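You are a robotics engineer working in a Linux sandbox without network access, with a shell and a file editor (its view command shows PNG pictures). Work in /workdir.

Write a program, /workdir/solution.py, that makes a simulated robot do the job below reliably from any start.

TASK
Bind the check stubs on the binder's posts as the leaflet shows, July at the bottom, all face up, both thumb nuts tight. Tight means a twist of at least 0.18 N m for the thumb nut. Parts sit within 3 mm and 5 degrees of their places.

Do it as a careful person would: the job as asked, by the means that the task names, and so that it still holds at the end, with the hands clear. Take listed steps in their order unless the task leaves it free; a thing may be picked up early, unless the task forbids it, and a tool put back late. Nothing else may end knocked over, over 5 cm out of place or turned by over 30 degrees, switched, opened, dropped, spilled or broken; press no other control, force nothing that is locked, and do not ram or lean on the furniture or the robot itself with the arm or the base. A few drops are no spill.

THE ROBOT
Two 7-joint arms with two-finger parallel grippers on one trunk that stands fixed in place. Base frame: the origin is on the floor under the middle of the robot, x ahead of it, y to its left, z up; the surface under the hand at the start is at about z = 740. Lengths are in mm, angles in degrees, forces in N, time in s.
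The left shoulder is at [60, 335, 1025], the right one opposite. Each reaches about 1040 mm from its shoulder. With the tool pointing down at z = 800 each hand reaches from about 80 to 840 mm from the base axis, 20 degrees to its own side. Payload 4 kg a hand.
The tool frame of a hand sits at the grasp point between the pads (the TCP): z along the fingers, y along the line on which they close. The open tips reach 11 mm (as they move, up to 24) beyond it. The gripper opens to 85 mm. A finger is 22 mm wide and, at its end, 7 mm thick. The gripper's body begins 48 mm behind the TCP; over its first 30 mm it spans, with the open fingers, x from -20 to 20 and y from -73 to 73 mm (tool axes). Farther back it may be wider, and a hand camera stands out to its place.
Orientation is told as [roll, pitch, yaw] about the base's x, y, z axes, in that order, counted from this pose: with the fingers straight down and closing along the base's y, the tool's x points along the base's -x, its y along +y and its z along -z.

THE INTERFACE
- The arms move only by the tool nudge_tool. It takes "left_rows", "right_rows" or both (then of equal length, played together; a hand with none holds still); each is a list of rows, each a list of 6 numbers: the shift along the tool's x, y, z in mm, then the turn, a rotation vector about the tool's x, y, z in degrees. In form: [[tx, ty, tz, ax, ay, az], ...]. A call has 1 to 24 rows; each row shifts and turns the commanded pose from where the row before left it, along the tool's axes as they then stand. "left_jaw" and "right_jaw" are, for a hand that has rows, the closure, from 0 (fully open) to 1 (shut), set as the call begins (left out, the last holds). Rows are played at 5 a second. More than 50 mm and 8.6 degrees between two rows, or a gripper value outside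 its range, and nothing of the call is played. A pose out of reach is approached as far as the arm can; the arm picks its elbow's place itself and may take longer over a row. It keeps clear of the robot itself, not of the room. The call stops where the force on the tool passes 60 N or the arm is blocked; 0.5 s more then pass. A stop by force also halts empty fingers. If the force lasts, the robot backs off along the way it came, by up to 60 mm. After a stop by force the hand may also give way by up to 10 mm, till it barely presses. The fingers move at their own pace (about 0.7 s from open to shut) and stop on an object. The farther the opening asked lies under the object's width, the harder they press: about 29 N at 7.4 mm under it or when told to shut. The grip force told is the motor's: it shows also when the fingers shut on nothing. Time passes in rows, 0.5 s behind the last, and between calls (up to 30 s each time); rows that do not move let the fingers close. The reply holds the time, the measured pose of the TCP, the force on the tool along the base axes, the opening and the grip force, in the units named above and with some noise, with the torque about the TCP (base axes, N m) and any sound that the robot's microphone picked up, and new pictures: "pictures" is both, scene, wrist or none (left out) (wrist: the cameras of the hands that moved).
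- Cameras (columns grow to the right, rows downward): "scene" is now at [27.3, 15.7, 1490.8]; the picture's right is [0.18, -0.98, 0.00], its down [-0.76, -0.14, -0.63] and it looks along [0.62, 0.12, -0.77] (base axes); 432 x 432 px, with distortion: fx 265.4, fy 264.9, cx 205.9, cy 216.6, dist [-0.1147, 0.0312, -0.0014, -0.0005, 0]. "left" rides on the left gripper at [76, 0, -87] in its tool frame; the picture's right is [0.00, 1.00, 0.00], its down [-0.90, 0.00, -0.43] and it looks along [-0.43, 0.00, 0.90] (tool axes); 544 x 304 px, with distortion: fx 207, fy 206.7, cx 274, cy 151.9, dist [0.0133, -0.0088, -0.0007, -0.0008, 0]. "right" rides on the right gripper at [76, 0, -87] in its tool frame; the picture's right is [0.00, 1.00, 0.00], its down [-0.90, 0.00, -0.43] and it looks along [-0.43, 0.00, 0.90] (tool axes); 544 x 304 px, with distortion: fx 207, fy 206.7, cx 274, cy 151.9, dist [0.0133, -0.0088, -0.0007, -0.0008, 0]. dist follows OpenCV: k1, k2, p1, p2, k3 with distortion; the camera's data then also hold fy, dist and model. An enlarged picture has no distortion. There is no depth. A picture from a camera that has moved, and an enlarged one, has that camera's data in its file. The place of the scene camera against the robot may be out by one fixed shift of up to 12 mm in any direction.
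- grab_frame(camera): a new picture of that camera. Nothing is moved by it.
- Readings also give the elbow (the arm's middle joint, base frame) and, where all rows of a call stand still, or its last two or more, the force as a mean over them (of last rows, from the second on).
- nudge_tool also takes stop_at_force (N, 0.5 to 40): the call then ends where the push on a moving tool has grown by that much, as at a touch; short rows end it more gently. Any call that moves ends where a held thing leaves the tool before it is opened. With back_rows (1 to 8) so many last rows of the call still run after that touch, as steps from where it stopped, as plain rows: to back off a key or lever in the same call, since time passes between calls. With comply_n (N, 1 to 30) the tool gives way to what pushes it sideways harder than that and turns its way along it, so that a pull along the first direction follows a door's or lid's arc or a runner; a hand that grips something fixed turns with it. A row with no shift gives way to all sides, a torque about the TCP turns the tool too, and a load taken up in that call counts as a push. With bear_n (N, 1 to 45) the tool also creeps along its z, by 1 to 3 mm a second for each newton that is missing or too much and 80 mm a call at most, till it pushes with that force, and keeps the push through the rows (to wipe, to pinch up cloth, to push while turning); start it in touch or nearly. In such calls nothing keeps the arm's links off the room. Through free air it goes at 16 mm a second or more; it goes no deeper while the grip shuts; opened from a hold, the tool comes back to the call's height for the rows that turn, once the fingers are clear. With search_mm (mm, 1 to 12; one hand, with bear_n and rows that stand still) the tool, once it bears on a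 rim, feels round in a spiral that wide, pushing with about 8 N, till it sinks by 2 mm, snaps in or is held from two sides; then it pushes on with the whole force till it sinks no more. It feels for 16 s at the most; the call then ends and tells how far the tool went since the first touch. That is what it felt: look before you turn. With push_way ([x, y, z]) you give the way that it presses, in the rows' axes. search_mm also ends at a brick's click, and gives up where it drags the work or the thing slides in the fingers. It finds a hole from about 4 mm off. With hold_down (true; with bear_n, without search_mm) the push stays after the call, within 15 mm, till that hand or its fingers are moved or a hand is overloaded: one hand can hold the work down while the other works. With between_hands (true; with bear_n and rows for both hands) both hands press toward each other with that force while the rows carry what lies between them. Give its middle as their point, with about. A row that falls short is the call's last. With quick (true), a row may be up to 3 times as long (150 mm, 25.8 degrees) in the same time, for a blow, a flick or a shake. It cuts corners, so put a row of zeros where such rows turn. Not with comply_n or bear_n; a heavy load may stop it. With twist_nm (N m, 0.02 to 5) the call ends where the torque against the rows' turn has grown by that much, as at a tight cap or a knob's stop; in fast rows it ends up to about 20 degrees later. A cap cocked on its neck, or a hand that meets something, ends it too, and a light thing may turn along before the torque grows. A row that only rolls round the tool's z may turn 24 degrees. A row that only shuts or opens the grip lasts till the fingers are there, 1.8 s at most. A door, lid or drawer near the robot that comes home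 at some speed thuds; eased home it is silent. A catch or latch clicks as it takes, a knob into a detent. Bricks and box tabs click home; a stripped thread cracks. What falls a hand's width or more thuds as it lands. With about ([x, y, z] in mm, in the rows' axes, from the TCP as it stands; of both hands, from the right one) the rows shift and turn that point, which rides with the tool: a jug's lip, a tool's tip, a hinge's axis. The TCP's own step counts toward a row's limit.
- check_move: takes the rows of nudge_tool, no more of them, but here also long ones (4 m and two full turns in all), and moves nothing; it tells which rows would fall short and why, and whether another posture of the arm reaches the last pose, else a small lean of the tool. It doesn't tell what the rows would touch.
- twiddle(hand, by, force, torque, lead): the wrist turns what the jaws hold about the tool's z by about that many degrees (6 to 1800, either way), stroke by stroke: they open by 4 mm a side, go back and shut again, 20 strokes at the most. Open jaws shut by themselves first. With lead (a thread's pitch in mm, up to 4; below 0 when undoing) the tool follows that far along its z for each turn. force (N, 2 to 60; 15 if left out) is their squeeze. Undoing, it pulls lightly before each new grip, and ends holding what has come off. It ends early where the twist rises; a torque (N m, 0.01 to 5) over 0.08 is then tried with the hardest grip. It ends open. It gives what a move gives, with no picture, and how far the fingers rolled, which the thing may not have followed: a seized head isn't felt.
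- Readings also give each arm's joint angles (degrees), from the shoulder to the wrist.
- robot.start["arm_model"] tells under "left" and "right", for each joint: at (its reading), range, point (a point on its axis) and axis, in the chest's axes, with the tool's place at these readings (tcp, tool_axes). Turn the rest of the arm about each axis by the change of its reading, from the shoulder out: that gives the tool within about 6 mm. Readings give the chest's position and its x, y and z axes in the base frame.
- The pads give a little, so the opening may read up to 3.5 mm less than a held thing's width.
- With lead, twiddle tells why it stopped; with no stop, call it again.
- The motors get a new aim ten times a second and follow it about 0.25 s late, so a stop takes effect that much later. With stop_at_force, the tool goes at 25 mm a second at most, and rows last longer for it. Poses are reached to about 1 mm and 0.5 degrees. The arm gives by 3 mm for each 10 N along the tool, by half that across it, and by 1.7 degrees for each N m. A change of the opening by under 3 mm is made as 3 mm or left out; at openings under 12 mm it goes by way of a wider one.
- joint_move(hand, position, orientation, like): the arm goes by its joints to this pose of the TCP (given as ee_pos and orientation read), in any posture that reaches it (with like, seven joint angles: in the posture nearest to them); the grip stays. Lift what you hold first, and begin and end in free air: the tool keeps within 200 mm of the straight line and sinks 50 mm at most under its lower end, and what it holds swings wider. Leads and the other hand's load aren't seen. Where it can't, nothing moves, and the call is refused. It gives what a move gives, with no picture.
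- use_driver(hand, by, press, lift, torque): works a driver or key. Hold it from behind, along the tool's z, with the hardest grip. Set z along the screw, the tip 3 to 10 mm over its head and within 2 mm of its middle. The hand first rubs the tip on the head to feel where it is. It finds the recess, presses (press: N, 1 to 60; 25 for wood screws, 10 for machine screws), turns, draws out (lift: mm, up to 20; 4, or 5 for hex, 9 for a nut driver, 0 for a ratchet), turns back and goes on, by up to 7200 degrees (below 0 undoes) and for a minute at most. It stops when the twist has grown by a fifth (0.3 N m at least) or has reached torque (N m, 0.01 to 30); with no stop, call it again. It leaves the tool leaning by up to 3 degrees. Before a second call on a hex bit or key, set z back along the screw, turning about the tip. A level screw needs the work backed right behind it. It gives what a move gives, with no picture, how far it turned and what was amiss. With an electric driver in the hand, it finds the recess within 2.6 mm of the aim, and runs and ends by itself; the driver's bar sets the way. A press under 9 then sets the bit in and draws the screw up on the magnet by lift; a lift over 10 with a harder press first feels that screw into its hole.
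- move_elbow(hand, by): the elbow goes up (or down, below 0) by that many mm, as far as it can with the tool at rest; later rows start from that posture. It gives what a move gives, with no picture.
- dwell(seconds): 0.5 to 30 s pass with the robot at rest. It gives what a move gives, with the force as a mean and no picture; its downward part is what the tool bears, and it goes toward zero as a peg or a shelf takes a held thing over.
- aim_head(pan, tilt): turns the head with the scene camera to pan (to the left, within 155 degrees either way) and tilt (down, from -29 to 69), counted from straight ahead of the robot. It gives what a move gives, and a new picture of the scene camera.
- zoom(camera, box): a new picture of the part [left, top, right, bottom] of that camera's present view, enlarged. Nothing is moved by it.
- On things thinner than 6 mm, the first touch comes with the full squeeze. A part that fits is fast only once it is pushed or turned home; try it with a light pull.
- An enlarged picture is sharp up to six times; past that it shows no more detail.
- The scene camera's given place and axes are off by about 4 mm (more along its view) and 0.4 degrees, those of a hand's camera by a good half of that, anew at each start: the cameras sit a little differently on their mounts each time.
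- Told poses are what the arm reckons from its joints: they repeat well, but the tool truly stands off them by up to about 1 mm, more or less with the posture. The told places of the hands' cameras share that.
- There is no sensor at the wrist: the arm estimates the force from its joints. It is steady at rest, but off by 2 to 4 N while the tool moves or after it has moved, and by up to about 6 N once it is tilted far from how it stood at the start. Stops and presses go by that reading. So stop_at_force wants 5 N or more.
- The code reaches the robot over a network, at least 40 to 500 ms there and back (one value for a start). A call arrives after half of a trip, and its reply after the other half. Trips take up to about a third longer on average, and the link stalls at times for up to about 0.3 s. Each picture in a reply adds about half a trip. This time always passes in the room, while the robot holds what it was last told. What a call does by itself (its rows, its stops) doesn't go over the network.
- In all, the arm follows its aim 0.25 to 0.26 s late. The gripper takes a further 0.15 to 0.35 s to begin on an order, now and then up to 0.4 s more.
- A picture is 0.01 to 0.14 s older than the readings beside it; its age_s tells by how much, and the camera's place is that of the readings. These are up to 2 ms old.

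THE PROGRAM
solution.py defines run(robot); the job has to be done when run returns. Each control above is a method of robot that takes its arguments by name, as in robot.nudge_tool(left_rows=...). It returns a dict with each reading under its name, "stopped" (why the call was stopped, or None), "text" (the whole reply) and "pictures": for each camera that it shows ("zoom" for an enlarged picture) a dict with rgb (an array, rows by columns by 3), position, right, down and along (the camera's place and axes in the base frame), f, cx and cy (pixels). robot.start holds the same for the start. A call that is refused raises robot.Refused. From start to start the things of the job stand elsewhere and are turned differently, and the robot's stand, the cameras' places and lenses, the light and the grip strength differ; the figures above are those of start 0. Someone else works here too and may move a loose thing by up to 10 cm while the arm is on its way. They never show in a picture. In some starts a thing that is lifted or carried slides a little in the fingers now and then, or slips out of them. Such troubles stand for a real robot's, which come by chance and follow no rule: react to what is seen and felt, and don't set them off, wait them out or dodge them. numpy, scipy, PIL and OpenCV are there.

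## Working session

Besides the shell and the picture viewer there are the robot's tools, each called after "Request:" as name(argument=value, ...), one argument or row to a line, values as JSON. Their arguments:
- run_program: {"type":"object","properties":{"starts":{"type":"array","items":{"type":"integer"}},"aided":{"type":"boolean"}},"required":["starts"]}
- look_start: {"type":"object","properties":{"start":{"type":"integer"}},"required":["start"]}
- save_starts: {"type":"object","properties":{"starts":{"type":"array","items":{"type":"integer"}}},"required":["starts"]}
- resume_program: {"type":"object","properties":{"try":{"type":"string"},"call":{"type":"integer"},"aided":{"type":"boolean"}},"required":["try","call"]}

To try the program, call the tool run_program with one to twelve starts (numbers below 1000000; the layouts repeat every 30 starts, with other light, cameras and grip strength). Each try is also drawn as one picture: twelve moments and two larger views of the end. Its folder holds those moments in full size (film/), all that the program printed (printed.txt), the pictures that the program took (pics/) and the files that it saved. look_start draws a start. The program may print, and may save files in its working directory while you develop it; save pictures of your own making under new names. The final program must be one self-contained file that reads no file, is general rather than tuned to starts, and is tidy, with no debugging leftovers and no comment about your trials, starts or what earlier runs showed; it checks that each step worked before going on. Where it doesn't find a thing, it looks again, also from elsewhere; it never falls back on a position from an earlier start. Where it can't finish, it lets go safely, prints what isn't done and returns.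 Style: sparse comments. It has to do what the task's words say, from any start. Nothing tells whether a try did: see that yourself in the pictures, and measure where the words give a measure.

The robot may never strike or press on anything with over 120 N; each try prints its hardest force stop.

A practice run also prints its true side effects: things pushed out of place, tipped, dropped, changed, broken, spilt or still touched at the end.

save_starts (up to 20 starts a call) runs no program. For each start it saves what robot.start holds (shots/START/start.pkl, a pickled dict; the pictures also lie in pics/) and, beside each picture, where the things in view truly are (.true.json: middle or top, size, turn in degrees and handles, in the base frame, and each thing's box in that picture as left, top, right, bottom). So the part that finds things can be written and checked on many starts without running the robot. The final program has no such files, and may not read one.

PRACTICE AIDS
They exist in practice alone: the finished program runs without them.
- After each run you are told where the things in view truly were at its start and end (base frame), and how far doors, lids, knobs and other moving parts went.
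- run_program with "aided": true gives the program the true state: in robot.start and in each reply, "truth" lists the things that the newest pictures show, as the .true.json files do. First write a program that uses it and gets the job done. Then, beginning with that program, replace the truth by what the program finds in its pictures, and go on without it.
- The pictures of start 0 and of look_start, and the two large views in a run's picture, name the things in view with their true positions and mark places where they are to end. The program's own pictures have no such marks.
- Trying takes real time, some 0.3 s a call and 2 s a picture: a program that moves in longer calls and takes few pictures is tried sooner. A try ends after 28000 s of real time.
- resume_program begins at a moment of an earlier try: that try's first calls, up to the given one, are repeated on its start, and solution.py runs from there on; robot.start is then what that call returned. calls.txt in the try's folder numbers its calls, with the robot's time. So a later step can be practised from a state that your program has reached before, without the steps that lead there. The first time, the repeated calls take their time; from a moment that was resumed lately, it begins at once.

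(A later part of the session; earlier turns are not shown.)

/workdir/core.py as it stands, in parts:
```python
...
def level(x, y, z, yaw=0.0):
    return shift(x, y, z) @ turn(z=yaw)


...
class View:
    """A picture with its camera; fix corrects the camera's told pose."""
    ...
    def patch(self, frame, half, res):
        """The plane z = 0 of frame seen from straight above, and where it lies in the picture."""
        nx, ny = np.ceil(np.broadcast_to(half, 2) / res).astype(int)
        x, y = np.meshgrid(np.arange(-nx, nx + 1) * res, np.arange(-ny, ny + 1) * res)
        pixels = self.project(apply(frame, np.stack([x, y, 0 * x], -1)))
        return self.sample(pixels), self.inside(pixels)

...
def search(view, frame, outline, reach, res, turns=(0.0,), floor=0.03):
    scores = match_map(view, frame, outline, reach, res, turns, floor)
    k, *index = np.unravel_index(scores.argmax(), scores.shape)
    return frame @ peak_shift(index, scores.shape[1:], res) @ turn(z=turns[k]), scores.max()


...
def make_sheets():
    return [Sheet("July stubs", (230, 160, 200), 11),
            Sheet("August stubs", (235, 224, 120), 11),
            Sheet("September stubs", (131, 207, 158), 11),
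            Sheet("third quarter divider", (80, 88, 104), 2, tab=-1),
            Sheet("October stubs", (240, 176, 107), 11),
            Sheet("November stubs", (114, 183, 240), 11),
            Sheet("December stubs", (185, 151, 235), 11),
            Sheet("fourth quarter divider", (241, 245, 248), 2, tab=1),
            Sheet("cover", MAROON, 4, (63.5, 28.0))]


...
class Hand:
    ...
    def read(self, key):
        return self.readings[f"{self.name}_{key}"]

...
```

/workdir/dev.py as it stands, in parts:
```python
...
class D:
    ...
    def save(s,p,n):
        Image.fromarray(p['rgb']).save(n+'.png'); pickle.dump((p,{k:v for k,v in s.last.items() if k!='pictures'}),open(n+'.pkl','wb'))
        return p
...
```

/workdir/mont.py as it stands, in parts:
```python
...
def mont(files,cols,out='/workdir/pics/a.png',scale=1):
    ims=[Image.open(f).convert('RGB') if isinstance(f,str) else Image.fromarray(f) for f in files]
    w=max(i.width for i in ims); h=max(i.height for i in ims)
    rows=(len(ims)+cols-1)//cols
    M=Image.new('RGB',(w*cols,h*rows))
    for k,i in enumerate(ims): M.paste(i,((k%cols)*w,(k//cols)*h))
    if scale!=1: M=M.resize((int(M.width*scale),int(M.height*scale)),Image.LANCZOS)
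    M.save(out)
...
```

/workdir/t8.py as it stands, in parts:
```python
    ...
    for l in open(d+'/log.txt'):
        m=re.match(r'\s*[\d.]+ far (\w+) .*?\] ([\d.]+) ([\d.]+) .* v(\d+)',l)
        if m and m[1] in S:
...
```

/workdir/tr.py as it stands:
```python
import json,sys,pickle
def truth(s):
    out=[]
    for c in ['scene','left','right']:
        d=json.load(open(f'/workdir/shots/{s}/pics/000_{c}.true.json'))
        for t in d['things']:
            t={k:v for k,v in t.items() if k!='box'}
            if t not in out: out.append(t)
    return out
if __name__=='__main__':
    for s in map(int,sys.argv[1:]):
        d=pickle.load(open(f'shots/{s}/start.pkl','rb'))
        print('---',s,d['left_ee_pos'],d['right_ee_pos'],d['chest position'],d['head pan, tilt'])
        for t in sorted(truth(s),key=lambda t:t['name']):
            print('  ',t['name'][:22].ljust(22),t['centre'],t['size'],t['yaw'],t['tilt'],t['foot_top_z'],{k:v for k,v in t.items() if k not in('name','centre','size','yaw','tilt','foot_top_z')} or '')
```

```bash
cd /workdir && cat t9.py; ls runs | tail -20; cat viz.py mont.py; nproc; grep -n "far washer" runs/029_start{4,7}/log.txt | head -20
```

```text
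import pickle,numpy as np,core,glob,re,sys
from core import *
from PIL import Image
W,N=make_rings()
def load(d,n):
    p,fix,ps=pickle.load(open(glob.glob(f'runs/{d}/v{n:03d}_*.pkl')[0],'rb')); return View(p,fix),ps
out=[]
for d,n in (('029_start4',133),('029_start7',113),('029_start7',118),('029_start4',138)):
    view,ps=load(d,n); ring=W[0]; pose=flatten(ps[0],90)
    floor = level(*pose[:2, 3], pose[2, 3] - ring.thick / 2)
    image, seen = view.patch(floor, 36, 0.5)
    strength = np.linalg.norm(edge_field(image, seen, 1.5, 0.05), axis=2) + 0.3 * ~seen
    c=ring_clutter(view,ring,pose)
    print([round(min(c(level(*pose[:3,3],y)@shift(a)) for a in (0,4,-4)),3) for y in range(0,180,15)])
    out.append(np.vstack([np.clip(image,0,255),np.dstack([strength*300]*3).clip(0,255)]))
Image.fromarray(np.uint8(np.hstack(out))).resize((4*290,580)).save('pics/a.png')
025_start0
025_start18
026_start0
026_start18
027_start0
027_start18
027_start29
027_start3
028_start0
028_start14
028_start16
028_start18
028_start29
028_start3
029_start1
029_start2
029_start4
029_start5
029_start6
029_start7
import cv2, numpy as np, pickle
from core import *
from mont import mont
def L(n):
    p=pickle.load(open(n if n.endswith('.pkl') else n+'.pkl','rb'))
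    return p[0] if isinstance(p,tuple) else p
def over(view,items,scale=1,text=''):
    im=cv2.resize(view.rgb.astype(np.uint8),None,fx=scale,fy=scale,interpolation=cv2.INTER_CUBIC)
    for pose,outline in items:
        for u,v in (view.project(apply(pose,outline.mean(1)))+.5)*scale-.5:
            cv2.circle(im,(int(u*16),int(v*16)),12,(255,0,0),-1,cv2.LINE_AA,4)
    if text: cv2.putText(im,text,(3,14),0,.5,(255,255,0),1)
    return im
import sys
from PIL import Image
import numpy as np
def mont(files,cols,out='/workdir/pics/a.png',scale=1):
    ims=[Image.open(f).convert('RGB') if isinstance(f,str) else Image.fromarray(f) for f in files]
    w=max(i.width for i in ims); h=max(i.height for i in ims)
    rows=(len(ims)+cols-1)//cols
    M=Image.new('RGB',(w*cols,h*rows))
    for k,i in enumerate(ims): M.paste(i,((k%cols)*w,(k//cols)*h))
    if scale!=1: M=M.resize((int(M.width*scale),int(M.height*scale)),Image.LANCZOS)
    M.save(out)
if __name__=='__main__':
    d=sys.argv[1]
    mont([f'{d}/{n}.png' for n in sys.argv[4:]],int(sys.argv[2]),scale=float(sys.argv[3]))
2
runs/029_start4/log.txt:241: 824.9 far washer [666.0 124.4 757.3 -1.50 0.25] v133
runs/029_start4/log.txt:249: 863.4 far washer [666.3 125.8 758.8 -1.49 1.54] v138
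runs/029_start4/log.txt:256: 897.8 far washer [665.6 124.2 755.9 0.00 1.00] v142
runs/029_start4/log.txt:263: 932.2 far washer [665.8 124.1 756.8 -1.49 1.25] v146
runs/029_start4/log.txt:270: 965.0 far washer [665.7 124.4 758.1 -1.50 0.85] v150
runs/029_start4/log.txt:277: 998.3 far washer [663.8 125.3 755.3 -3.00 0.54] v154
runs/029_start4/log.txt:285:1039.0 far washer [663.9 124.0 754.8 -1.50 0.37] v158
runs/029_start4/log.txt:293:1081.9 far washer [660.5 119.5 754.3 -0.00 1.73] v162
runs/029_start4/log.txt:301:1119.3 far washer [661.3 117.2 756.4 -1.49 0.57] v166
runs/029_start4/log.txt:308:1153.1 far washer [662.0 119.2 756.1 -1.50 1.76] v170
runs/029_start4/log.txt:315:1189.1 far washer [662.0 119.0 756.3 177.0 2.32] v174
runs/029_start4/log.txt:322:1225.3 far washer [660.9 118.1 754.1 177.0 0.17] v178
runs/029_start4/log.txt:329:1261.9 far washer [660.8 118.2 754.3 178.5 0.08] v182
runs/029_start4/log.txt:336:1300.4 far washer [663.5 121.7 756.7 178.5 0.12] v186
runs/029_start4/log.txt:344:1342.2 far washer [663.8 122.1 756.9 177.0 0.33] v190
runs/029_start4/log.txt:351:1378.1 far washer [661.1 119.7 753.8 178.6 0.95] v194
runs/029_start7/log.txt:198: 682.6 far washer [664.2 226.4 748.8 -1.50 1.00] v113
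runs/029_start7/log.txt:206: 710.0 far washer [664.3 226.2 749.4 -0.01 1.47] v118
runs/029_start7/log.txt:213: 732.6 far washer [664.3 227.4 748.4 -1.51 1.31] v122
runs/029_start7/log.txt:221: 760.6 far washer [663.0 226.3 749.5 -1.49 1.76] v127
```

```bash
cd /workdir && python t9.py && sed -n 241,262p runs/029_start4/log.txt | cut -c1-200; sed -n 198,228p runs/029_start7/log.txt | cut -c1-200
```

```text
[np.float64(0.319), np.float64(0.322), np.float64(0.33), np.float64(0.336), np.float64(0.316), np.float64(0.286), np.float64(0.258), np.float64(0.274), np.float64(0.298), np.float64(0.324), np.float64(0.329), np.float64(0.321)]
[np.float64(0.293), np.float64(0.326), np.float64(0.36), np.float64(0.361), np.float64(0.34), np.float64(0.334), np.float64(0.324), np.float64(0.321), np.float64(0.339), np.float64(0.351), np.float64(0.322), np.float64(0.301)]
[np.float64(0.294), np.float64(0.322), np.float64(0.359), np.float64(0.364), np.float64(0.344), np.float64(0.337), np.float64(0.33), np.float64(0.328), np.float64(0.347), np.float64(0.355), np.float64(0.325), np.float64(0.305)]
[np.float64(0.296), np.float64(0.294), np.float64(0.306), np.float64(0.325), np.float64(0.299), np.float64(0.27), np.float64(0.242), np.float64(0.263), np.float64(0.292), np.float64(0.32), np.float64(0.298), np.float64(0.291)]
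 824.9 far washer [666.0 124.4 757.3 -1.50 0.25] v133
 828.9 near [664.4 124.8 750.3 -1.50 1.46] 0.80 0.76 v134
 834.1 down 6.86 [0.10 -0.10 -0.90] stopped in row 8 (left hand): the force on the tool changed by as much as was asked; the c 
 834.1 TROUBLE   TRUE [665.0 126.0 747.0 -163.0 0] [734.0 297.0 743.0 169.0 0]
 847.6 seated [0.02 0.50 0.00 0.00 0.00 0.00] 0.39 [16.3 3.68 4.08] 0.94 0.42 v135
 851.1 sight [626.0 -1.36 821.5 -103.9 0.00] 0.64 0.90 v136
 853.6 seated [0.22 1.26 0.00 0.00 0.00 0.00] 0.48 [18.8 4.85 4.79] 0.96 0.44 v137
   0.0 locate 1.54 [666.3 125.8 758.8 -1.49 1.54] 
 863.4 far washer [666.3 125.8 758.8 -1.49 1.54] v138
 866.5 near [665.4 124.9 751.9 -1.50 0.20] 0.68 0.78 v139
 872.0 down 6.00 [0.20 0.80 0.40] stopped in row 9 (left hand): the force on the tool changed by as much as was asked; the c 
 872.0 TROUBLE   TRUE [665.0 126.0 747.0 -163.0 0] [734.0 297.0 743.0 169.0 0]
 885.4 seated [0.85 0.55 0.00 0.00 0.00 0.00] 0.45 [22.8 5.99 5.56] 1.00 0.48 v140
 889.1 sight [625.7 -1.64 821.5 -104.0 0.00] 0.60 0.87 v141
   0.0 locate 1.71 [665.6 124.2 755.9 0.00 1.00] 
 897.8 far washer [665.6 124.2 755.9 0.00 1.00] v142
 901.7 near [664.6 124.9 750.1 0.01 1.66] 0.88 0.85 v143
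 906.9 down 7.66 [0.50 1.20 0.30] stopped in row 8 (left hand): the force on the tool changed by as much as was asked; the c 
 906.9 TROUBLE   TRUE [665.0 126.0 747.0 -163.0 0]
 919.8 seated [0.59 0.62 0.00 0.00 0.00 0.00] 0.43 [21.5 5.05 5.31] 1.01 0.47 v144
 923.5 sight [625.8 -1.43 821.5 -104.0 0.00] 0.62 0.85 v145
   0.0 locate 1.72 [665.8 124.1 756.8 -1.49 1.25] 
 682.6 far washer [664.2 226.4 748.8 -1.50 1.00] v113
 685.9 near [663.7 226.9 745.1 -1.50 1.49] 0.93 0.99 v114
 690.6 down 11.6 [-2.10 0.60 1.60] stopped in row 5 (left hand): the force on the tool changed by as much as was asked; the c 
 690.6 TROUBLE   TRUE [664.0 226.0 743.0 109.0 0] [742.0 356.0 743.0 39.0 0]
 697.9 seated [0.81 0.13 0.00 0.00 0.00 0.00] 0.62 [25.9 10.2 11.7] 0.81 0.29 v115
 703.1 sight [534.8 63.3 821.5 -160.1 0.00] 0.65 0.86 v116
 705.7 seated [0.52 1.25 0.00 0.00 0.00 0.00] 0.66 [17.8 5.37 6.14] 0.87 0.35 v117
   0.0 locate 1.94 [664.3 226.2 749.4 -0.01 1.47] 
 710.0 far washer [664.3 226.2 749.4 -0.01 1.47] v118
 712.8 near [663.9 226.5 746.7 -0.01 0.15] 0.93 1.00 v119
 717.6 down 10.8 [-1.50 1.20 0.60] stopped in row 6 (left hand): the force on the tool changed by as much as was asked; the c 
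 717.6 TROUBLE   TRUE [664.0 226.0 743.0 109.0 0] [742.0 356.0 743.0 39.0 0]
 724.9 seated [0.05 0.94 0.00 0.00 0.00 0.00] 0.58 [16.5 5.20 5.35] 0.86 0.38 v120
 729.3 sight [534.9 63.2 821.5 -160.2 0.00] 0.67 0.88 v121
   0.0 locate 1.93 [664.3 227.4 748.4 -1.51 1.31] 
 732.6 far washer [664.3 227.4 748.4 -1.51 1.31] v122
 735.5 near [663.6 227.3 746.6 -1.51 0.29] 0.94 0.90 v123
 740.4 down 10.7 [-1.90 0.40 1.60] stopped in row 6 (left hand): the force on the tool changed by as much as was asked; the c 
 740.4 TROUBLE   TRUE [664.0 226.0 743.0 109.0 0] [742.0 356.0 743.0 39.0 0]
 747.6 seated [0.34 0.13 0.00 0.00 0.00 0.00] 0.60 [11.4 3.84 4.18] 0.78 0.43 v124
 750.5 sight [532.9 62.7 821.5 -160.2 0.00] 0.63 0.64 v125
 753.2 seated [0.19 1.34 0.00 0.00 0.00 0.00] 0.63 [13.2 4.09 4.29] 0.83 0.40 v126
   0.0 locate 1.94 [663.0 226.3 749.5 -1.49 1.76] 
 760.6 far washer [663.0 226.3 749.5 -1.49 1.76] v127
 763.9 near [663.4 226.7 746.7 -1.49 0.26] 0.86 0.99 v128
 769.6 down -0.16 [-0.80 0.30 3.80] - 
 773.3 shut 19.6 40.7 [-2.50 1.00 1.50] 
 782.0 missed [615.0 58.5 895.2 -3.97 0.28] 22.5 [-0.45 0.64 -0.68 -0.00 0.00 0.23]  | left joints allow a turn about the tool's z of: [50.0, -350.0]
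 782.0 TROUBLE   TRUE [640.0 79.0 743.0 126.0 0] [742.0 356.0 743.0 39.0 0]
 788.8 seated [1.17 0.47 0.00 0.00 0.00 0.00] 0.62 [15.1 5.02 5.04] 0.83 0.39 v129
 796.9 sight [534.8 63.4 821.5 -160.2 0.00] 0.64 0.82 v130
```

View /workdir/pics/a.png

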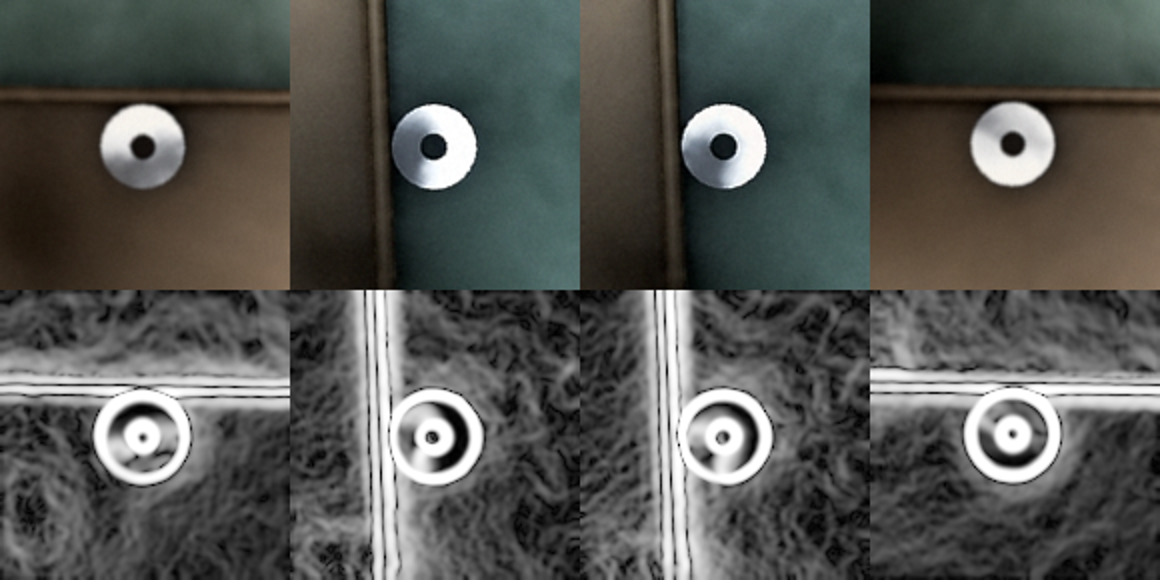

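```bash
cd /workdir && for s in 2 4 5 7; do echo == $s; grep -nE "survey|GAVEUP|DROP" runs/029_start$s/log.txt | cut -c1-170 | tail -14; done
```

```text
== 2
266: 952.7 survey [0 0 0 0 0 0 0 1 0 2 2 0 0] v154
276: 980.6 GAVEUP   TRUE [495.0 137.0 743.0 132.0 0] [560.0 106.0 825.0 -96.0 0]
277: 986.9 survey [0 0 0 0 0 0 0 1 0 1 1 2 2] v159
301:1089.0 survey [0 0 0 0 0 0 0 1 0 1 1 2 2] v172
308:1122.9 survey [0 0 0 0 0 0 0 1 0 1 1 0 0] v176
309:1135.9 survey [0 0 0 0 0 0 0 1 0 1 1 1 1] v177
313:1151.9 survey [0 0 0 0 0 0 0 1 0 0 0 0 0] v179
314:1164.7 survey [0 0 0 0 0 0 0 1 0 0 0 0 0] v180
318:1191.5 survey [0 0 0 0 0 0 0 1 0 1 1 2 2] v183
325:1225.5 survey [0 0 0 0 0 0 0 1 0 1 1 0 0] v187
326:1238.2 survey [0 0 0 0 0 0 0 1 0 1 1 1 1] v188
330:1254.2 survey [0 0 0 0 0 0 0 1 0 0 0 0 0] v190
331:1267.4 survey [0 0 0 0 0 0 0 1 0 0 0 0 0] v191
335:1288.7 GAVEUP   TRUE [466.0 -3.00 753.0 68.0 145] [560.0 106.0 840.0 -49.0 0]
== 4
239: 810.7 survey [0 0 0 1 2 1 0 1 0 2 2 2 2] v132
299:1109.7 GAVEUP   TRUE [661.0 120.0 747.0 -156.0 0]
358:1407.7 GAVEUP   TRUE [665.0 119.0 747.0 -155.0 0]
381:1490.8 survey [0 0 0 1 2 1 0 1 0 2 2 1 1] v209
385:1510.4 survey [0 0 0 1 2 1 0 1 0 3 3 0 0] v211
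386:1522.7 survey [0 0 0 1 2 1 0 1 0 2 2 0 0] v212
387:1535.0 survey [0 0 0 1 2 1 0 1 0 0 0 0 0] v213
388:1547.3 survey [0 0 0 1 2 1 0 1 0 0 0 0 0] v214
393:1571.8 survey [0 0 0 1 2 1 0 1 0 2 2 1 1] v218
397:1591.3 survey [0 0 0 1 2 1 0 1 0 3 3 0 0] v220
398:1603.6 survey [0 0 0 1 2 1 0 1 0 2 2 0 0] v221
399:1616.0 survey [0 0 0 1 2 1 0 1 0 0 0 0 0] v222
400:1628.2 survey [0 0 0 1 2 1 0 1 0 0 0 0 0] v223
404:1645.6 GAVEUP   TRUE [631.0 -15.0 829.0 -53.0 0] [650.0 32.0 840.0 -66.0 0]
== 5
308:1048.4 survey [0 0 0 1 1 0 0 1 0 2 2 2 2] v169
332:1130.2 survey [0 0 0 2 1 0 0 1 0 1 1 2 2] v182
336:1151.5 survey [0 0 0 1 1 0 0 1 0 1 1 0 0] v185
340:1173.1 survey [0 0 0 1 1 0 0 1 0 1 1 2 2] v188
344:1192.0 survey [0 0 0 1 1 0 0 1 0 1 1 1 1] v191
348:1210.1 survey [0 0 0 1 1 0 0 1 0 0 0 1 1] v193
352:1234.0 survey [0 0 0 2 1 0 0 1 0 1 1 2 2] v196
356:1255.1 survey [0 0 0 1 1 0 0 1 0 1 1 0 0] v199
360:1276.6 survey [0 0 0 1 1 0 0 1 0 1 1 2 2] v202
364:1295.3 survey [0 0 0 1 1 0 0 1 0 1 1 1 1] v205
368:1312.9 survey [0 0 0 1 1 0 0 1 0 2 2 1 1] v207
378:1345.2 GAVEUP   TRUE [492.0 61.0 823.0 78.0 0] [609.0 231.0 751.0 36.0 26]
392:1392.0 survey [0 0 0 3 1 0 0 1 0 1 1 2 2] v220
406:1452.1 survey [0 0 0 2 1 0 0 1 0 1 1 2 2] v227
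== 7
245: 875.2 survey [0 0 0 1 0 0 0 1 0 1 1 1 1] v141
269: 967.6 survey [0 0 0 1 0 0 0 1 0 0 0 2 2] v154
292:1064.9 survey [0 0 0 1 0 0 0 1 0 0 0 2 2] v166
306:1136.7 survey [0 0 0 1 0 0 0 1 0 0 0 2 2] v173
313:1168.5 survey [0 0 0 1 0 0 0 1 0 0 0 0 0] v176
314:1181.4 survey [0 0 0 1 0 0 0 1 0 0 0 1 1] v177
318:1203.8 survey [0 0 0 1 0 0 0 1 0 0 0 1 1] v179
322:1222.0 survey [0 0 0 1 0 0 0 1 0 0 0 1 1] v181
329:1250.8 survey [0 0 0 1 0 0 0 1 0 0 0 2 2] v185
336:1282.6 survey [0 0 0 1 0 0 0 1 0 0 0 0 0] v188
337:1295.7 survey [0 0 0 1 0 0 0 1 0 0 0 1 1] v189
341:1318.0 survey [0 0 0 1 0 0 0 1 0 0 0 1 1] v191
345:1335.9 survey [0 0 0 1 0 0 0 1 0 0 0 1 1] v193
352:1359.7 GAVEUP   TRUE [577.0 60.0 840.0 -153.0 0] [602.0 -256.0 756.0 -30.0 90]
```

```bash
cd /workdir && cat > t10.py <<'E'
import pickle,numpy as np,core,glob,re,sys
from core import *
from PIL import Image
from mont import mont
def load(d,n):
    p,fix,ps=pickle.load(open(glob.glob(f'runs/{d}/v{n:03d}_*.pkl')[0],'rb')); return View(p,fix),ps
C=[('029_start2',(159,176,177,179,180),(495,137,743)),('029_start2',(183,187,188,190,191),(466,-3,753)),('029_start4',(218,220,221,222,223),(631,-15,829)),('029_start5',(196,199,202,205,207),(609,231,751)),('029_start7',(185,188,189,191,193),(602,-256,756))]
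if __name__=='__main__':
  out=[]
  for d,ns,p in C:
    for n in ns:
        view,_=load(d,n)
        im,seen=view.patch(level(*p,-90),55,0.55)
        out.append(np.uint8(np.clip(im*seen[...,None],0,255))[::-1])
  mont(out,5)
E
python t10.py
```

```text
(no output)
```

View /workdir/pics/a.png

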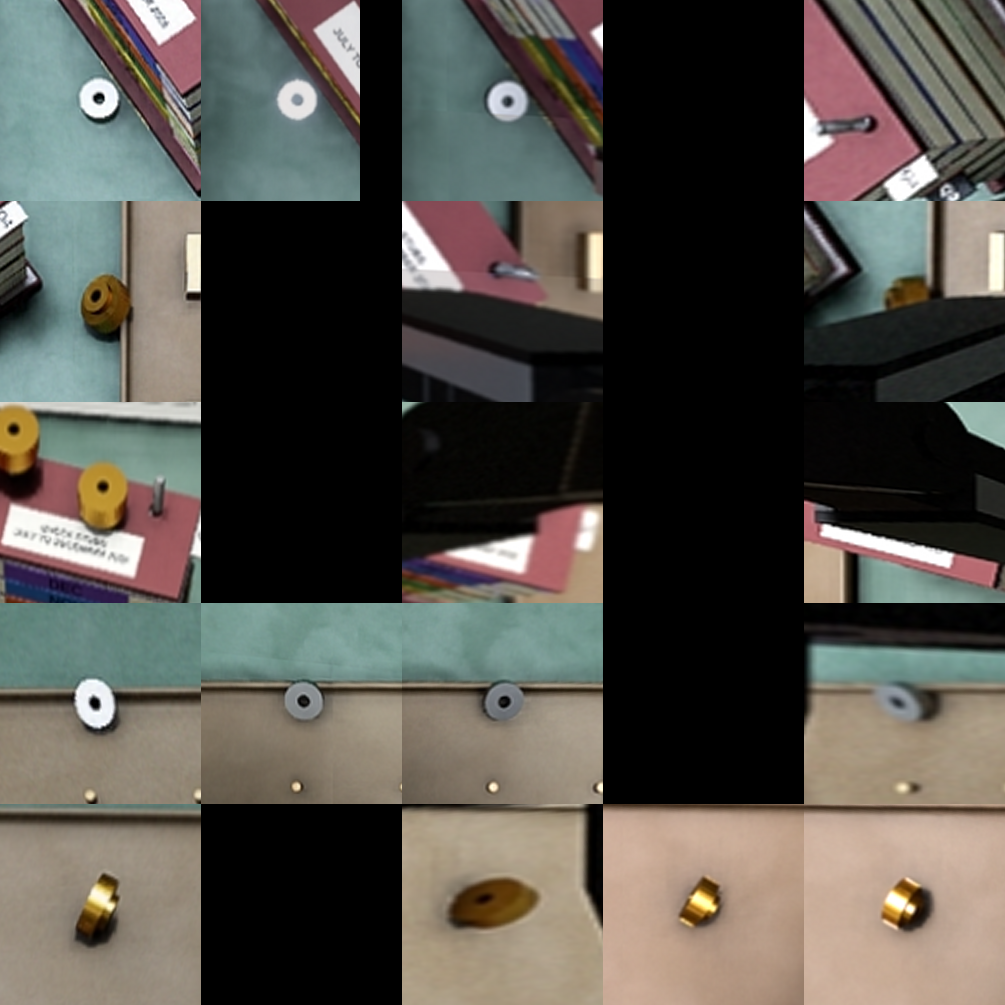

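```bash
cd /workdir && sed -n 236,276p runs/029_start2/log.txt | cut -c1-150 | grep -vE "seated|sight|tip"; echo; sed -n 325,362p runs/029_start5/log.txt | cut -c1-150 | grep -vE "seated|sight|tip"
```

```text
 801.5 far washer [494.8 137.7 750.7 -0.00 0.62] v133
 804.2 near [491.3 141.0 700.0 0.00 0.70] 0.15 0.24 v134
 815.6 survey [0 0 0 0 0 0 0 1 0 1 1 2 2] v135
   0.0 locate 1.84 [493.8 138.7 749.1 -0.00 1.09] 
 824.1 far washer [493.8 138.7 749.1 -0.00 1.09] v136
 827.8 near [495.1 136.8 734.1 -0.01 1.65] 0.33 0.38 v137
 835.2 survey [0 0 0 0 0 0 0 1 0 0 0 1 1] v138
 848.1 survey [0 0 0 0 0 0 0 1 0 2 2 0 0] v139
   0.0 locate 0.88 [559.6 -274.0 751.1 1.50 1.00] 
   0.0 locate 0.86 [559.7 -274.0 751.3 178.7 17.1] 
 856.1 far washer - v140
   0.0 locate 0.88 [569.7 -110.8 750.4 1.50 0.37] 
   0.0 locate 0.89 [569.6 -110.9 749.5 -0.63 14.6] 
 859.9 far washer - v141
 864.8 TROUBLE   TRUE [495.0 137.0 743.0 132.0 0] [560.0 106.0 825.0 -96.0 0]
 881.6 survey [0 0 0 0 0 0 0 1 0 1 1 2 2] v144
   0.0 locate 1.91 [495.1 137.4 750.3 1.50 1.10] 
 895.2 far washer [495.1 137.4 750.3 1.50 1.10] v145
 897.8 near [491.7 144.0 684.4 1.50 0.05] 0.19 0.27 v146
 901.5 survey [0 0 0 0 0 0 0 1 0 1 1 0 0] v147
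   0.0 locate 1.92 [495.0 137.5 750.5 -178.5 0.62] 
 906.9 far washer [495.0 137.5 750.5 -178.5 0.62] v148
 909.5 near [491.5 141.9 697.2 -178.5 0.68] 0.17 0.26 v149
 921.0 survey [0 0 0 0 0 0 0 1 0 1 1 2 2] v150
   0.0 locate 1.84 [494.1 138.7 749.4 -178.5 0.77] 
 929.3 far washer [494.1 138.7 749.4 -178.5 0.77] v151
 932.5 near [495.0 137.5 734.5 -178.5 2.11] 0.33 0.39 v152
 940.0 survey [0 0 0 0 0 0 0 1 0 0 0 1 1] v153
 952.7 survey [0 0 0 0 0 0 0 1 0 2 2 0 0] v154
   0.0 locate 0.90 [559.4 -274.3 750.7 -178.5 0.16] 
   0.0 locate 0.91 [559.5 -274.3 751.3 -1.34 16.9] 
 960.1 far washer - v155
   0.0 locate 0.90 [569.6 -111.0 748.6 -178.5 1.06] 
   0.0 locate 0.89 [569.7 -110.9 749.5 -179.1 14.8] 
 964.2 far washer - v156
 969.1 TROUBLE   TRUE [495.0 137.0 743.0 132.0 0] [560.0 106.0 825.0 -96.0 0]
 980.6 GAVEUP   TRUE [495.0 137.0 743.0 132.0 0] [560.0 106.0 825.0 -96.0 0]

1104.1 down 0.20 [-1.30 -0.70 5.30] - 
1107.7 shut 19.4 33.2 [0.00 0.30 5.20] 
1114.0 missed [615.3 177.2 805.0 -178.2 0.14] 197.6 [-0.18 -0.01 -0.50 -0.10 0.10 -0.04]  | left joints allow a turn about the tool's z of: [230.0, -1
1114.0 TROUBLE   TRUE [492.0 61.0 823.0 78.0 0] [609.0 231.0 751.0 36.0 26]
1130.2 survey [0 0 0 2 1 0 0 1 0 1 1 2 2] v182
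   0.0 locate 1.40 [606.7 230.7 738.0 -1.50 3.33] 
1143.4 far washer [606.7 230.7 738.0 -1.50 3.33] v183
1146.7 near [608.9 229.9 751.8 -1.51 3.15] 0.24 0.59 v184
1151.5 survey [0 0 0 1 1 0 0 1 0 1 1 0 0] v185
   0.0 locate 1.42 [606.8 231.0 736.4 178.5 3.59] 
1158.0 far washer [606.8 231.0 736.4 178.5 3.59] v186
1161.3 near [608.1 230.4 745.4 178.5 2.93] 0.23 0.53 v187
1173.1 survey [0 0 0 1 1 0 0 1 0 1 1 2 2] v188
   0.0 locate 1.42 [607.0 231.1 737.3 -1.50 2.86] 
1181.0 far washer [607.0 231.1 737.3 -1.50 2.86] v189
1184.3 near [609.3 230.1 752.0 -1.50 1.27] 0.24 0.61 v190
1192.0 survey [0 0 0 1 1 0 0 1 0 1 1 1 1] v191
   0.0 locate 0.91 [575.3 -175.9 741.0 -180.0 0.95] 
   0.0 locate 0.92 [577.4 -174.4 754.5 -1.63 30.5] 
1198.9 far washer - v192
1210.1 survey [0 0 0 1 1 0 0 1 0 0 0 1 1] v193
1220.1 TROUBLE   TRUE [492.0 61.0 823.0 78.0 0] [609.0 231.0 751.0 36.0 26]
1234.0 survey [0 0 0 2 1 0 0 1 0 1 1 2 2] v196
   0.0 locate 1.34 [607.9 230.5 742.7 178.5 3.12] 
1247.3 far washer [607.9 230.5 742.7 178.5 3.12] v197
1250.4 near [607.9 230.4 745.1 178.5 2.18] 0.28 0.54 v198
1255.1 survey [0 0 0 1 1 0 0 1 0 1 1 0 0] v199
   0.0 locate 1.48 [607.7 230.9 741.8 -1.48 4.55] 
1261.7 far washer [607.7 230.9 741.8 -1.48 4.55] v200
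1265.0 near [608.1 230.7 745.4 -1.46 3.14] 0.27 0.59 v201
1276.6 survey [0 0 0 1 1 0 0 1 0 1 1 2 2] v202
   0.0 locate 1.46 [606.6 231.1 736.2 -1.49 4.00] 
1284.4 far washer [606.6 231.1 736.2 -1.49 4.00] v203
```

```bash
cd /workdir && python - <<'E'
import glob
from mont import mont
f=lambda d,n: glob.glob(f'runs/{d}/v{n:03d}_*.jpg')[0]
mont([f('029_start2',133),f('029_start2',134),f('029_start5',183),f('029_start5',184)],2)
E
```

```text
(no output)
```

View /workdir/pics/a.png

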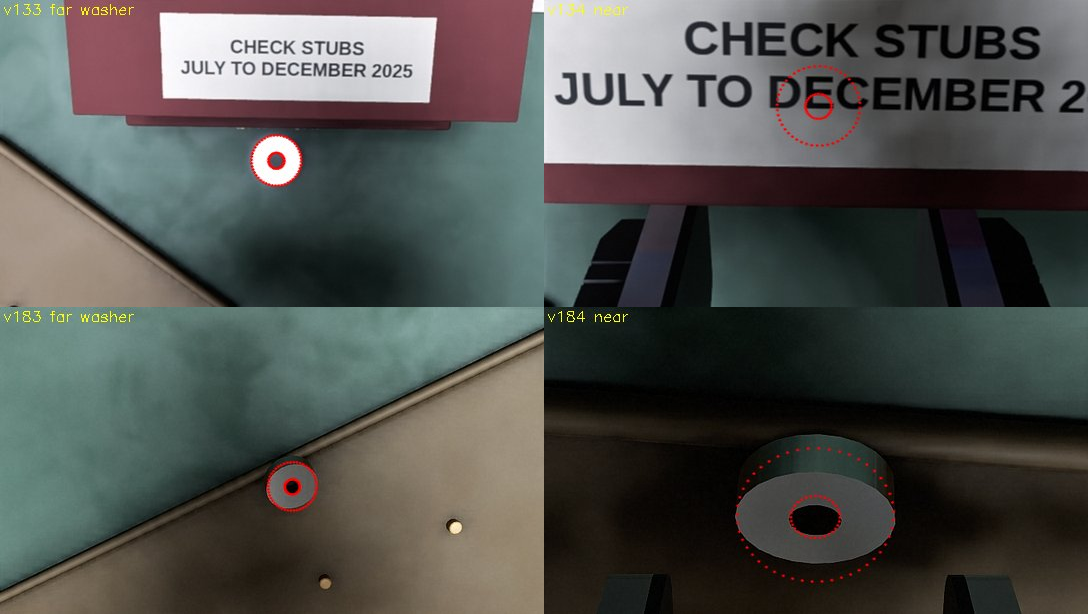

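```bash
cd /workdir && grep -nE "far Dec|TROUBLE|GAVEUP" runs/029_start6/log.txt | cut -c1-140 | head -24; cat > t11.py <<'E'
import pickle,numpy as np,core,glob,re,sys
from core import *
from mont import mont
from t10 import load
out=[]
d='029_start6'
L=open(f'runs/{d}/log.txt').read().split('\n'); name=None; seen=set()
for l in L:
    m=re.search(r' far (\w+)',l)
    if m: name=m.group(1)
    m=re.search(r' near .* v(\d+)',l)
    if m and name not in('washer','thumb') and (name not in seen or name=='December'):
        seen.add(name)
        view,ps=load(d,int(m.group(1)))
        im,s=view.patch(ps[0],(80,34),0.6); out.append(np.uint8(np.clip(im,0,255))[::-1])
mont(out,4)
E
python t11.py
```

```text
46: 156.8 TROUBLE   TRUE [335.0 234.0 757.0 -78.0 0]
88: 310.2 TROUBLE   TRUE [428.0 88.0 750.0 30.0 6]
146: 516.3 far December stubs [326.5 95.4 763.3 -93.2 0.44] v083
152: 540.5 TROUBLE   TRUE [461.0 -174.0 752.0 30.0 173]
158: 575.8 far December stubs [461.5 -173.2 758.4 -150.4 4.49] v089
162: 582.8 TROUBLE   TRUE [461.0 -174.0 752.0 30.0 173]
167: 595.2 far December stubs [462.0 -172.4 759.5 -150.2 7.61] v094
171: 602.2 TROUBLE   TRUE [461.0 -174.0 752.0 30.0 173]
176: 614.5 far December stubs [461.4 -173.2 758.3 -150.3 6.69] v099
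180: 621.5 TROUBLE   TRUE [461.0 -174.0 752.0 30.0 173]
185: 633.7 far December stubs [461.7 -172.6 759.1 -150.3 7.25] v104
189: 641.4 TROUBLE   TRUE [461.0 -174.0 752.0 30.0 173]
194: 653.6 far December stubs [461.7 -172.9 759.2 -150.3 7.35] v109
198: 660.9 TROUBLE   TRUE [461.0 -174.0 752.0 30.0 173]
203: 673.2 far December stubs [462.1 -172.5 759.7 -150.4 7.42] v114
207: 680.4 TROUBLE   TRUE [461.0 -174.0 752.0 30.0 173]
212: 692.7 far December stubs [462.2 -172.5 759.3 -150.2 7.99] v119
216: 699.6 TROUBLE   TRUE [461.0 -174.0 752.0 30.0 173]
220: 708.6 GAVEUP   TRUE [461.0 -174.0 752.0 30.0 173]
228: 737.0 TROUBLE   TRUE [395.0 -296.0 753.0 -76.0 0]
276: 907.5 TROUBLE   TRUE [530.0 91.0 747.0 -34.0 0] [622.0 229.0 743.0 52.0 0]
313:1046.8 TROUBLE   TRUE [441.0 -358.0 751.0 -101.0 0] [596.0 -327.0 747.0 -158.0 0]
```

View /workdir/pics/a.png

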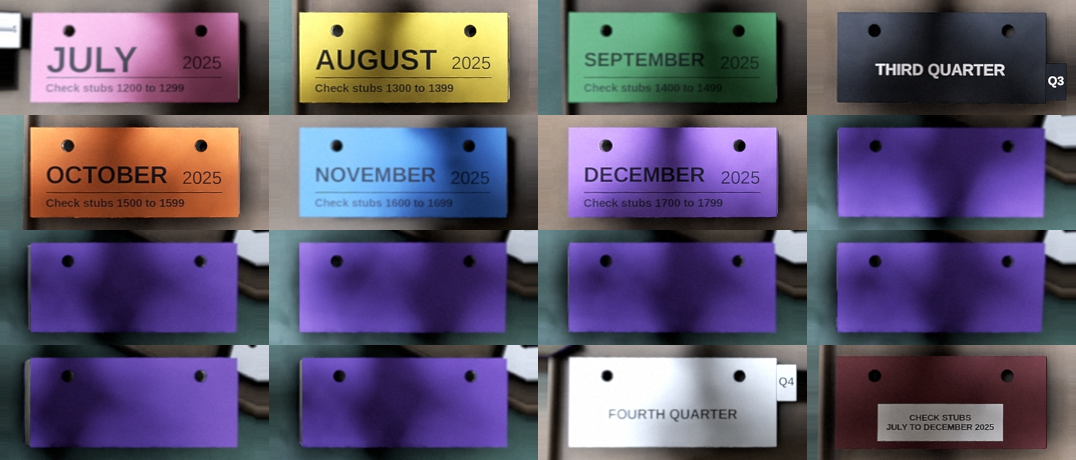

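```bash
cd /workdir && grep -nE "SHORT|missed" runs/029_start1/log.txt | grep -E "at its end|SHORT" | head -8 | cut -c1-420; grep -n "joint_move" runs/029_start1/calls.txt | head -3 | cut -c1-300; python - <<'E'
from tr import truth
for s in range(0,30,3):
    T=truth(s)
    print(s,[(t['name'][:6],t['centre'][:2],round(t['yaw'])) for t in T if 'tray' in t['name'] or 'binder b' in t['name']], [(t['centre'],t['size']) for t in T if 'table' in t['name']])
E
```

```text
97: 360.8 missed [316.5 -167.1 774.9 141.5 15.8] 251.7 [0.64 -0.82 3.69 -0.11 0.03 0.06]  | right hand out of reach, approached as far as the arm can: row 1 (row 1: joint 4 at its end (1 is at the shoulder); short by 4.0 mm and 0.0 degrees) | right joints allow a turn about the tool's z of: [190.0, -160.0]
108: 391.0 SHORT [380.0 -440.0 1080.0 -90.0 0.00] [162.4 15.4 71.1 -0.31 0.18 6.90]  | right hand out of reach, approached as far as the arm can: row 10 (row 10: joint 6, 7 at its end (1 is at the shoulder); short by 30.0 mm and 1.0 degrees) | right joints allow a turn about the tool's z of: [360.0, 0.0]
109: 391.0 missed [380.0 -440.0 1080.0 -90.0 0.00] 71.8 [0.00 0.00 0.00 -0.00 0.00 -0.00]  | right hand out of reach, approached as far as the arm can: row 10 (row 10: joint 6, 7 at its end (1 is at the shoulder); short by 30.0 mm and 1.0 degrees) | right joints allow a turn about the tool's z of: [360.0, 0.0]
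111: 396.3 SHORT [380.0 -440.0 1080.0 -90.0 0.00] [160.7 14.4 70.2 -0.30 -0.02 6.90]  | right hand out of reach, approached as far as the arm can: row 2 (row 2: joint 6, 7 at its end (1 is at the shoulder); short by 33.0 mm and 1.0 degrees) | right joints allow a turn about the tool's z of: [360.0, 0.0]
112: 396.3 missed [380.0 -440.0 1080.0 -90.0 0.00] 71.8 [-0.00 0.00 0.00 0.00 -0.00 0.00]  | right hand out of reach, approached as far as the arm can: row 2 (row 2: joint 6, 7 at its end (1 is at the shoulder); short by 33.0 mm and 1.0 degrees) | right joints allow a turn about the tool's z of: [360.0, 0.0]
113: 397.5 SHORT [822.4 -216.6 883.8 -7.42 12.0] [381.9 -108.9 -212.1 11.5 6.26 88.8]  | right hand out of reach, approached as far as the arm can: row 2 (row 2: joint 6, 7 at its end (1 is at the shoulder); short by 20.0 mm and 7.0 degrees) | right joints allow a turn about the tool's z of: [360.0, 0.0]
114: 397.5 missed [822.4 -216.6 883.8 -7.42 12.0] 16.3 [-0.00 0.00 0.00 -0.00 0.00 0.00]  | right hand out of reach, approached as far as the arm can: row 2 (row 2: joint 6, 7 at its end (1 is at the shoulder); short by 20.0 mm and 7.0 degrees) | right joints allow a turn about the tool's z of: [360.0, 0.0]
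116: 402.7 SHORT [380.0 -440.0 1080.0 -90.0 0.00] [159.5 13.4 70.0 -0.20 -0.01 6.90]  | right hand out of reach, approached as far as the arm can: row 2 (row 2: joint 6, 7 at its end (1 is at the shoulder); short by 33.0 mm and 1.0 degrees) | right joints allow a turn about the tool's z of: [360.0, 0.0]
1:1 4.2 s joint_move
2:2 7.2 s joint_move
0 [('binder', [516.0, 87.0], -113), ('right ', [468.0, -182.0], -86), ('left s', [458.0, 363.0], -91)] []
3 [('binder', [550.0, 42.0], -162), ('right ', [573.0, -244.0], -96), ('left s', [579.0, 314.0], -89)] []
6 [('binder', [445.0, -84.0], 32), ('left s', [420.0, 170.0], -90), ('right ', [396.0, -374.0], -86)] []
9 [('binder', [479.0, 57.0], 141), ('left s', [458.0, 323.0], -93), ('right ', [467.0, -251.0], -96)] []
12 [('binder', [481.0, 83.0], 173), ('right ', [471.0, -189.0], -93), ('left s', [462.0, 316.0], -88)] []
15 [('binder', [447.0, -125.0], -146), ('right ', [465.0, -396.0], -91), ('left s', [470.0, 170.0], -90)] []
18 [('binder', [665.0, -1.0], -74), ('right ', [612.0, -284.0], -95), ('left s', [620.0, 270.0], -90)] []
21 [('binder', [618.0, 6.0], -92), ('right ', [575.0, -280.0], -82), ('left s', [561.0, 264.0], -89)] []
24 [('binder', [420.0, -33.0], -94), ('right ', [420.0, -320.0], -90), ('left s', [420.0, 220.0], -90)] []
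27 [('binder', [493.0, 54.0], 147), ('right ', [469.0, -221.0], -84)] []
```

```bash
cd /workdir && python - <<'E'
from t10 import *
view,_=load('029_start2',183)
im,s=view.patch(level(520,0,750,-90),(560,330),1.0)
Image.fromarray(np.uint8(np.clip(im*s[...,None],0,255))[::-1]).save('pics/a.png')
E
```

```text
(no output)
```

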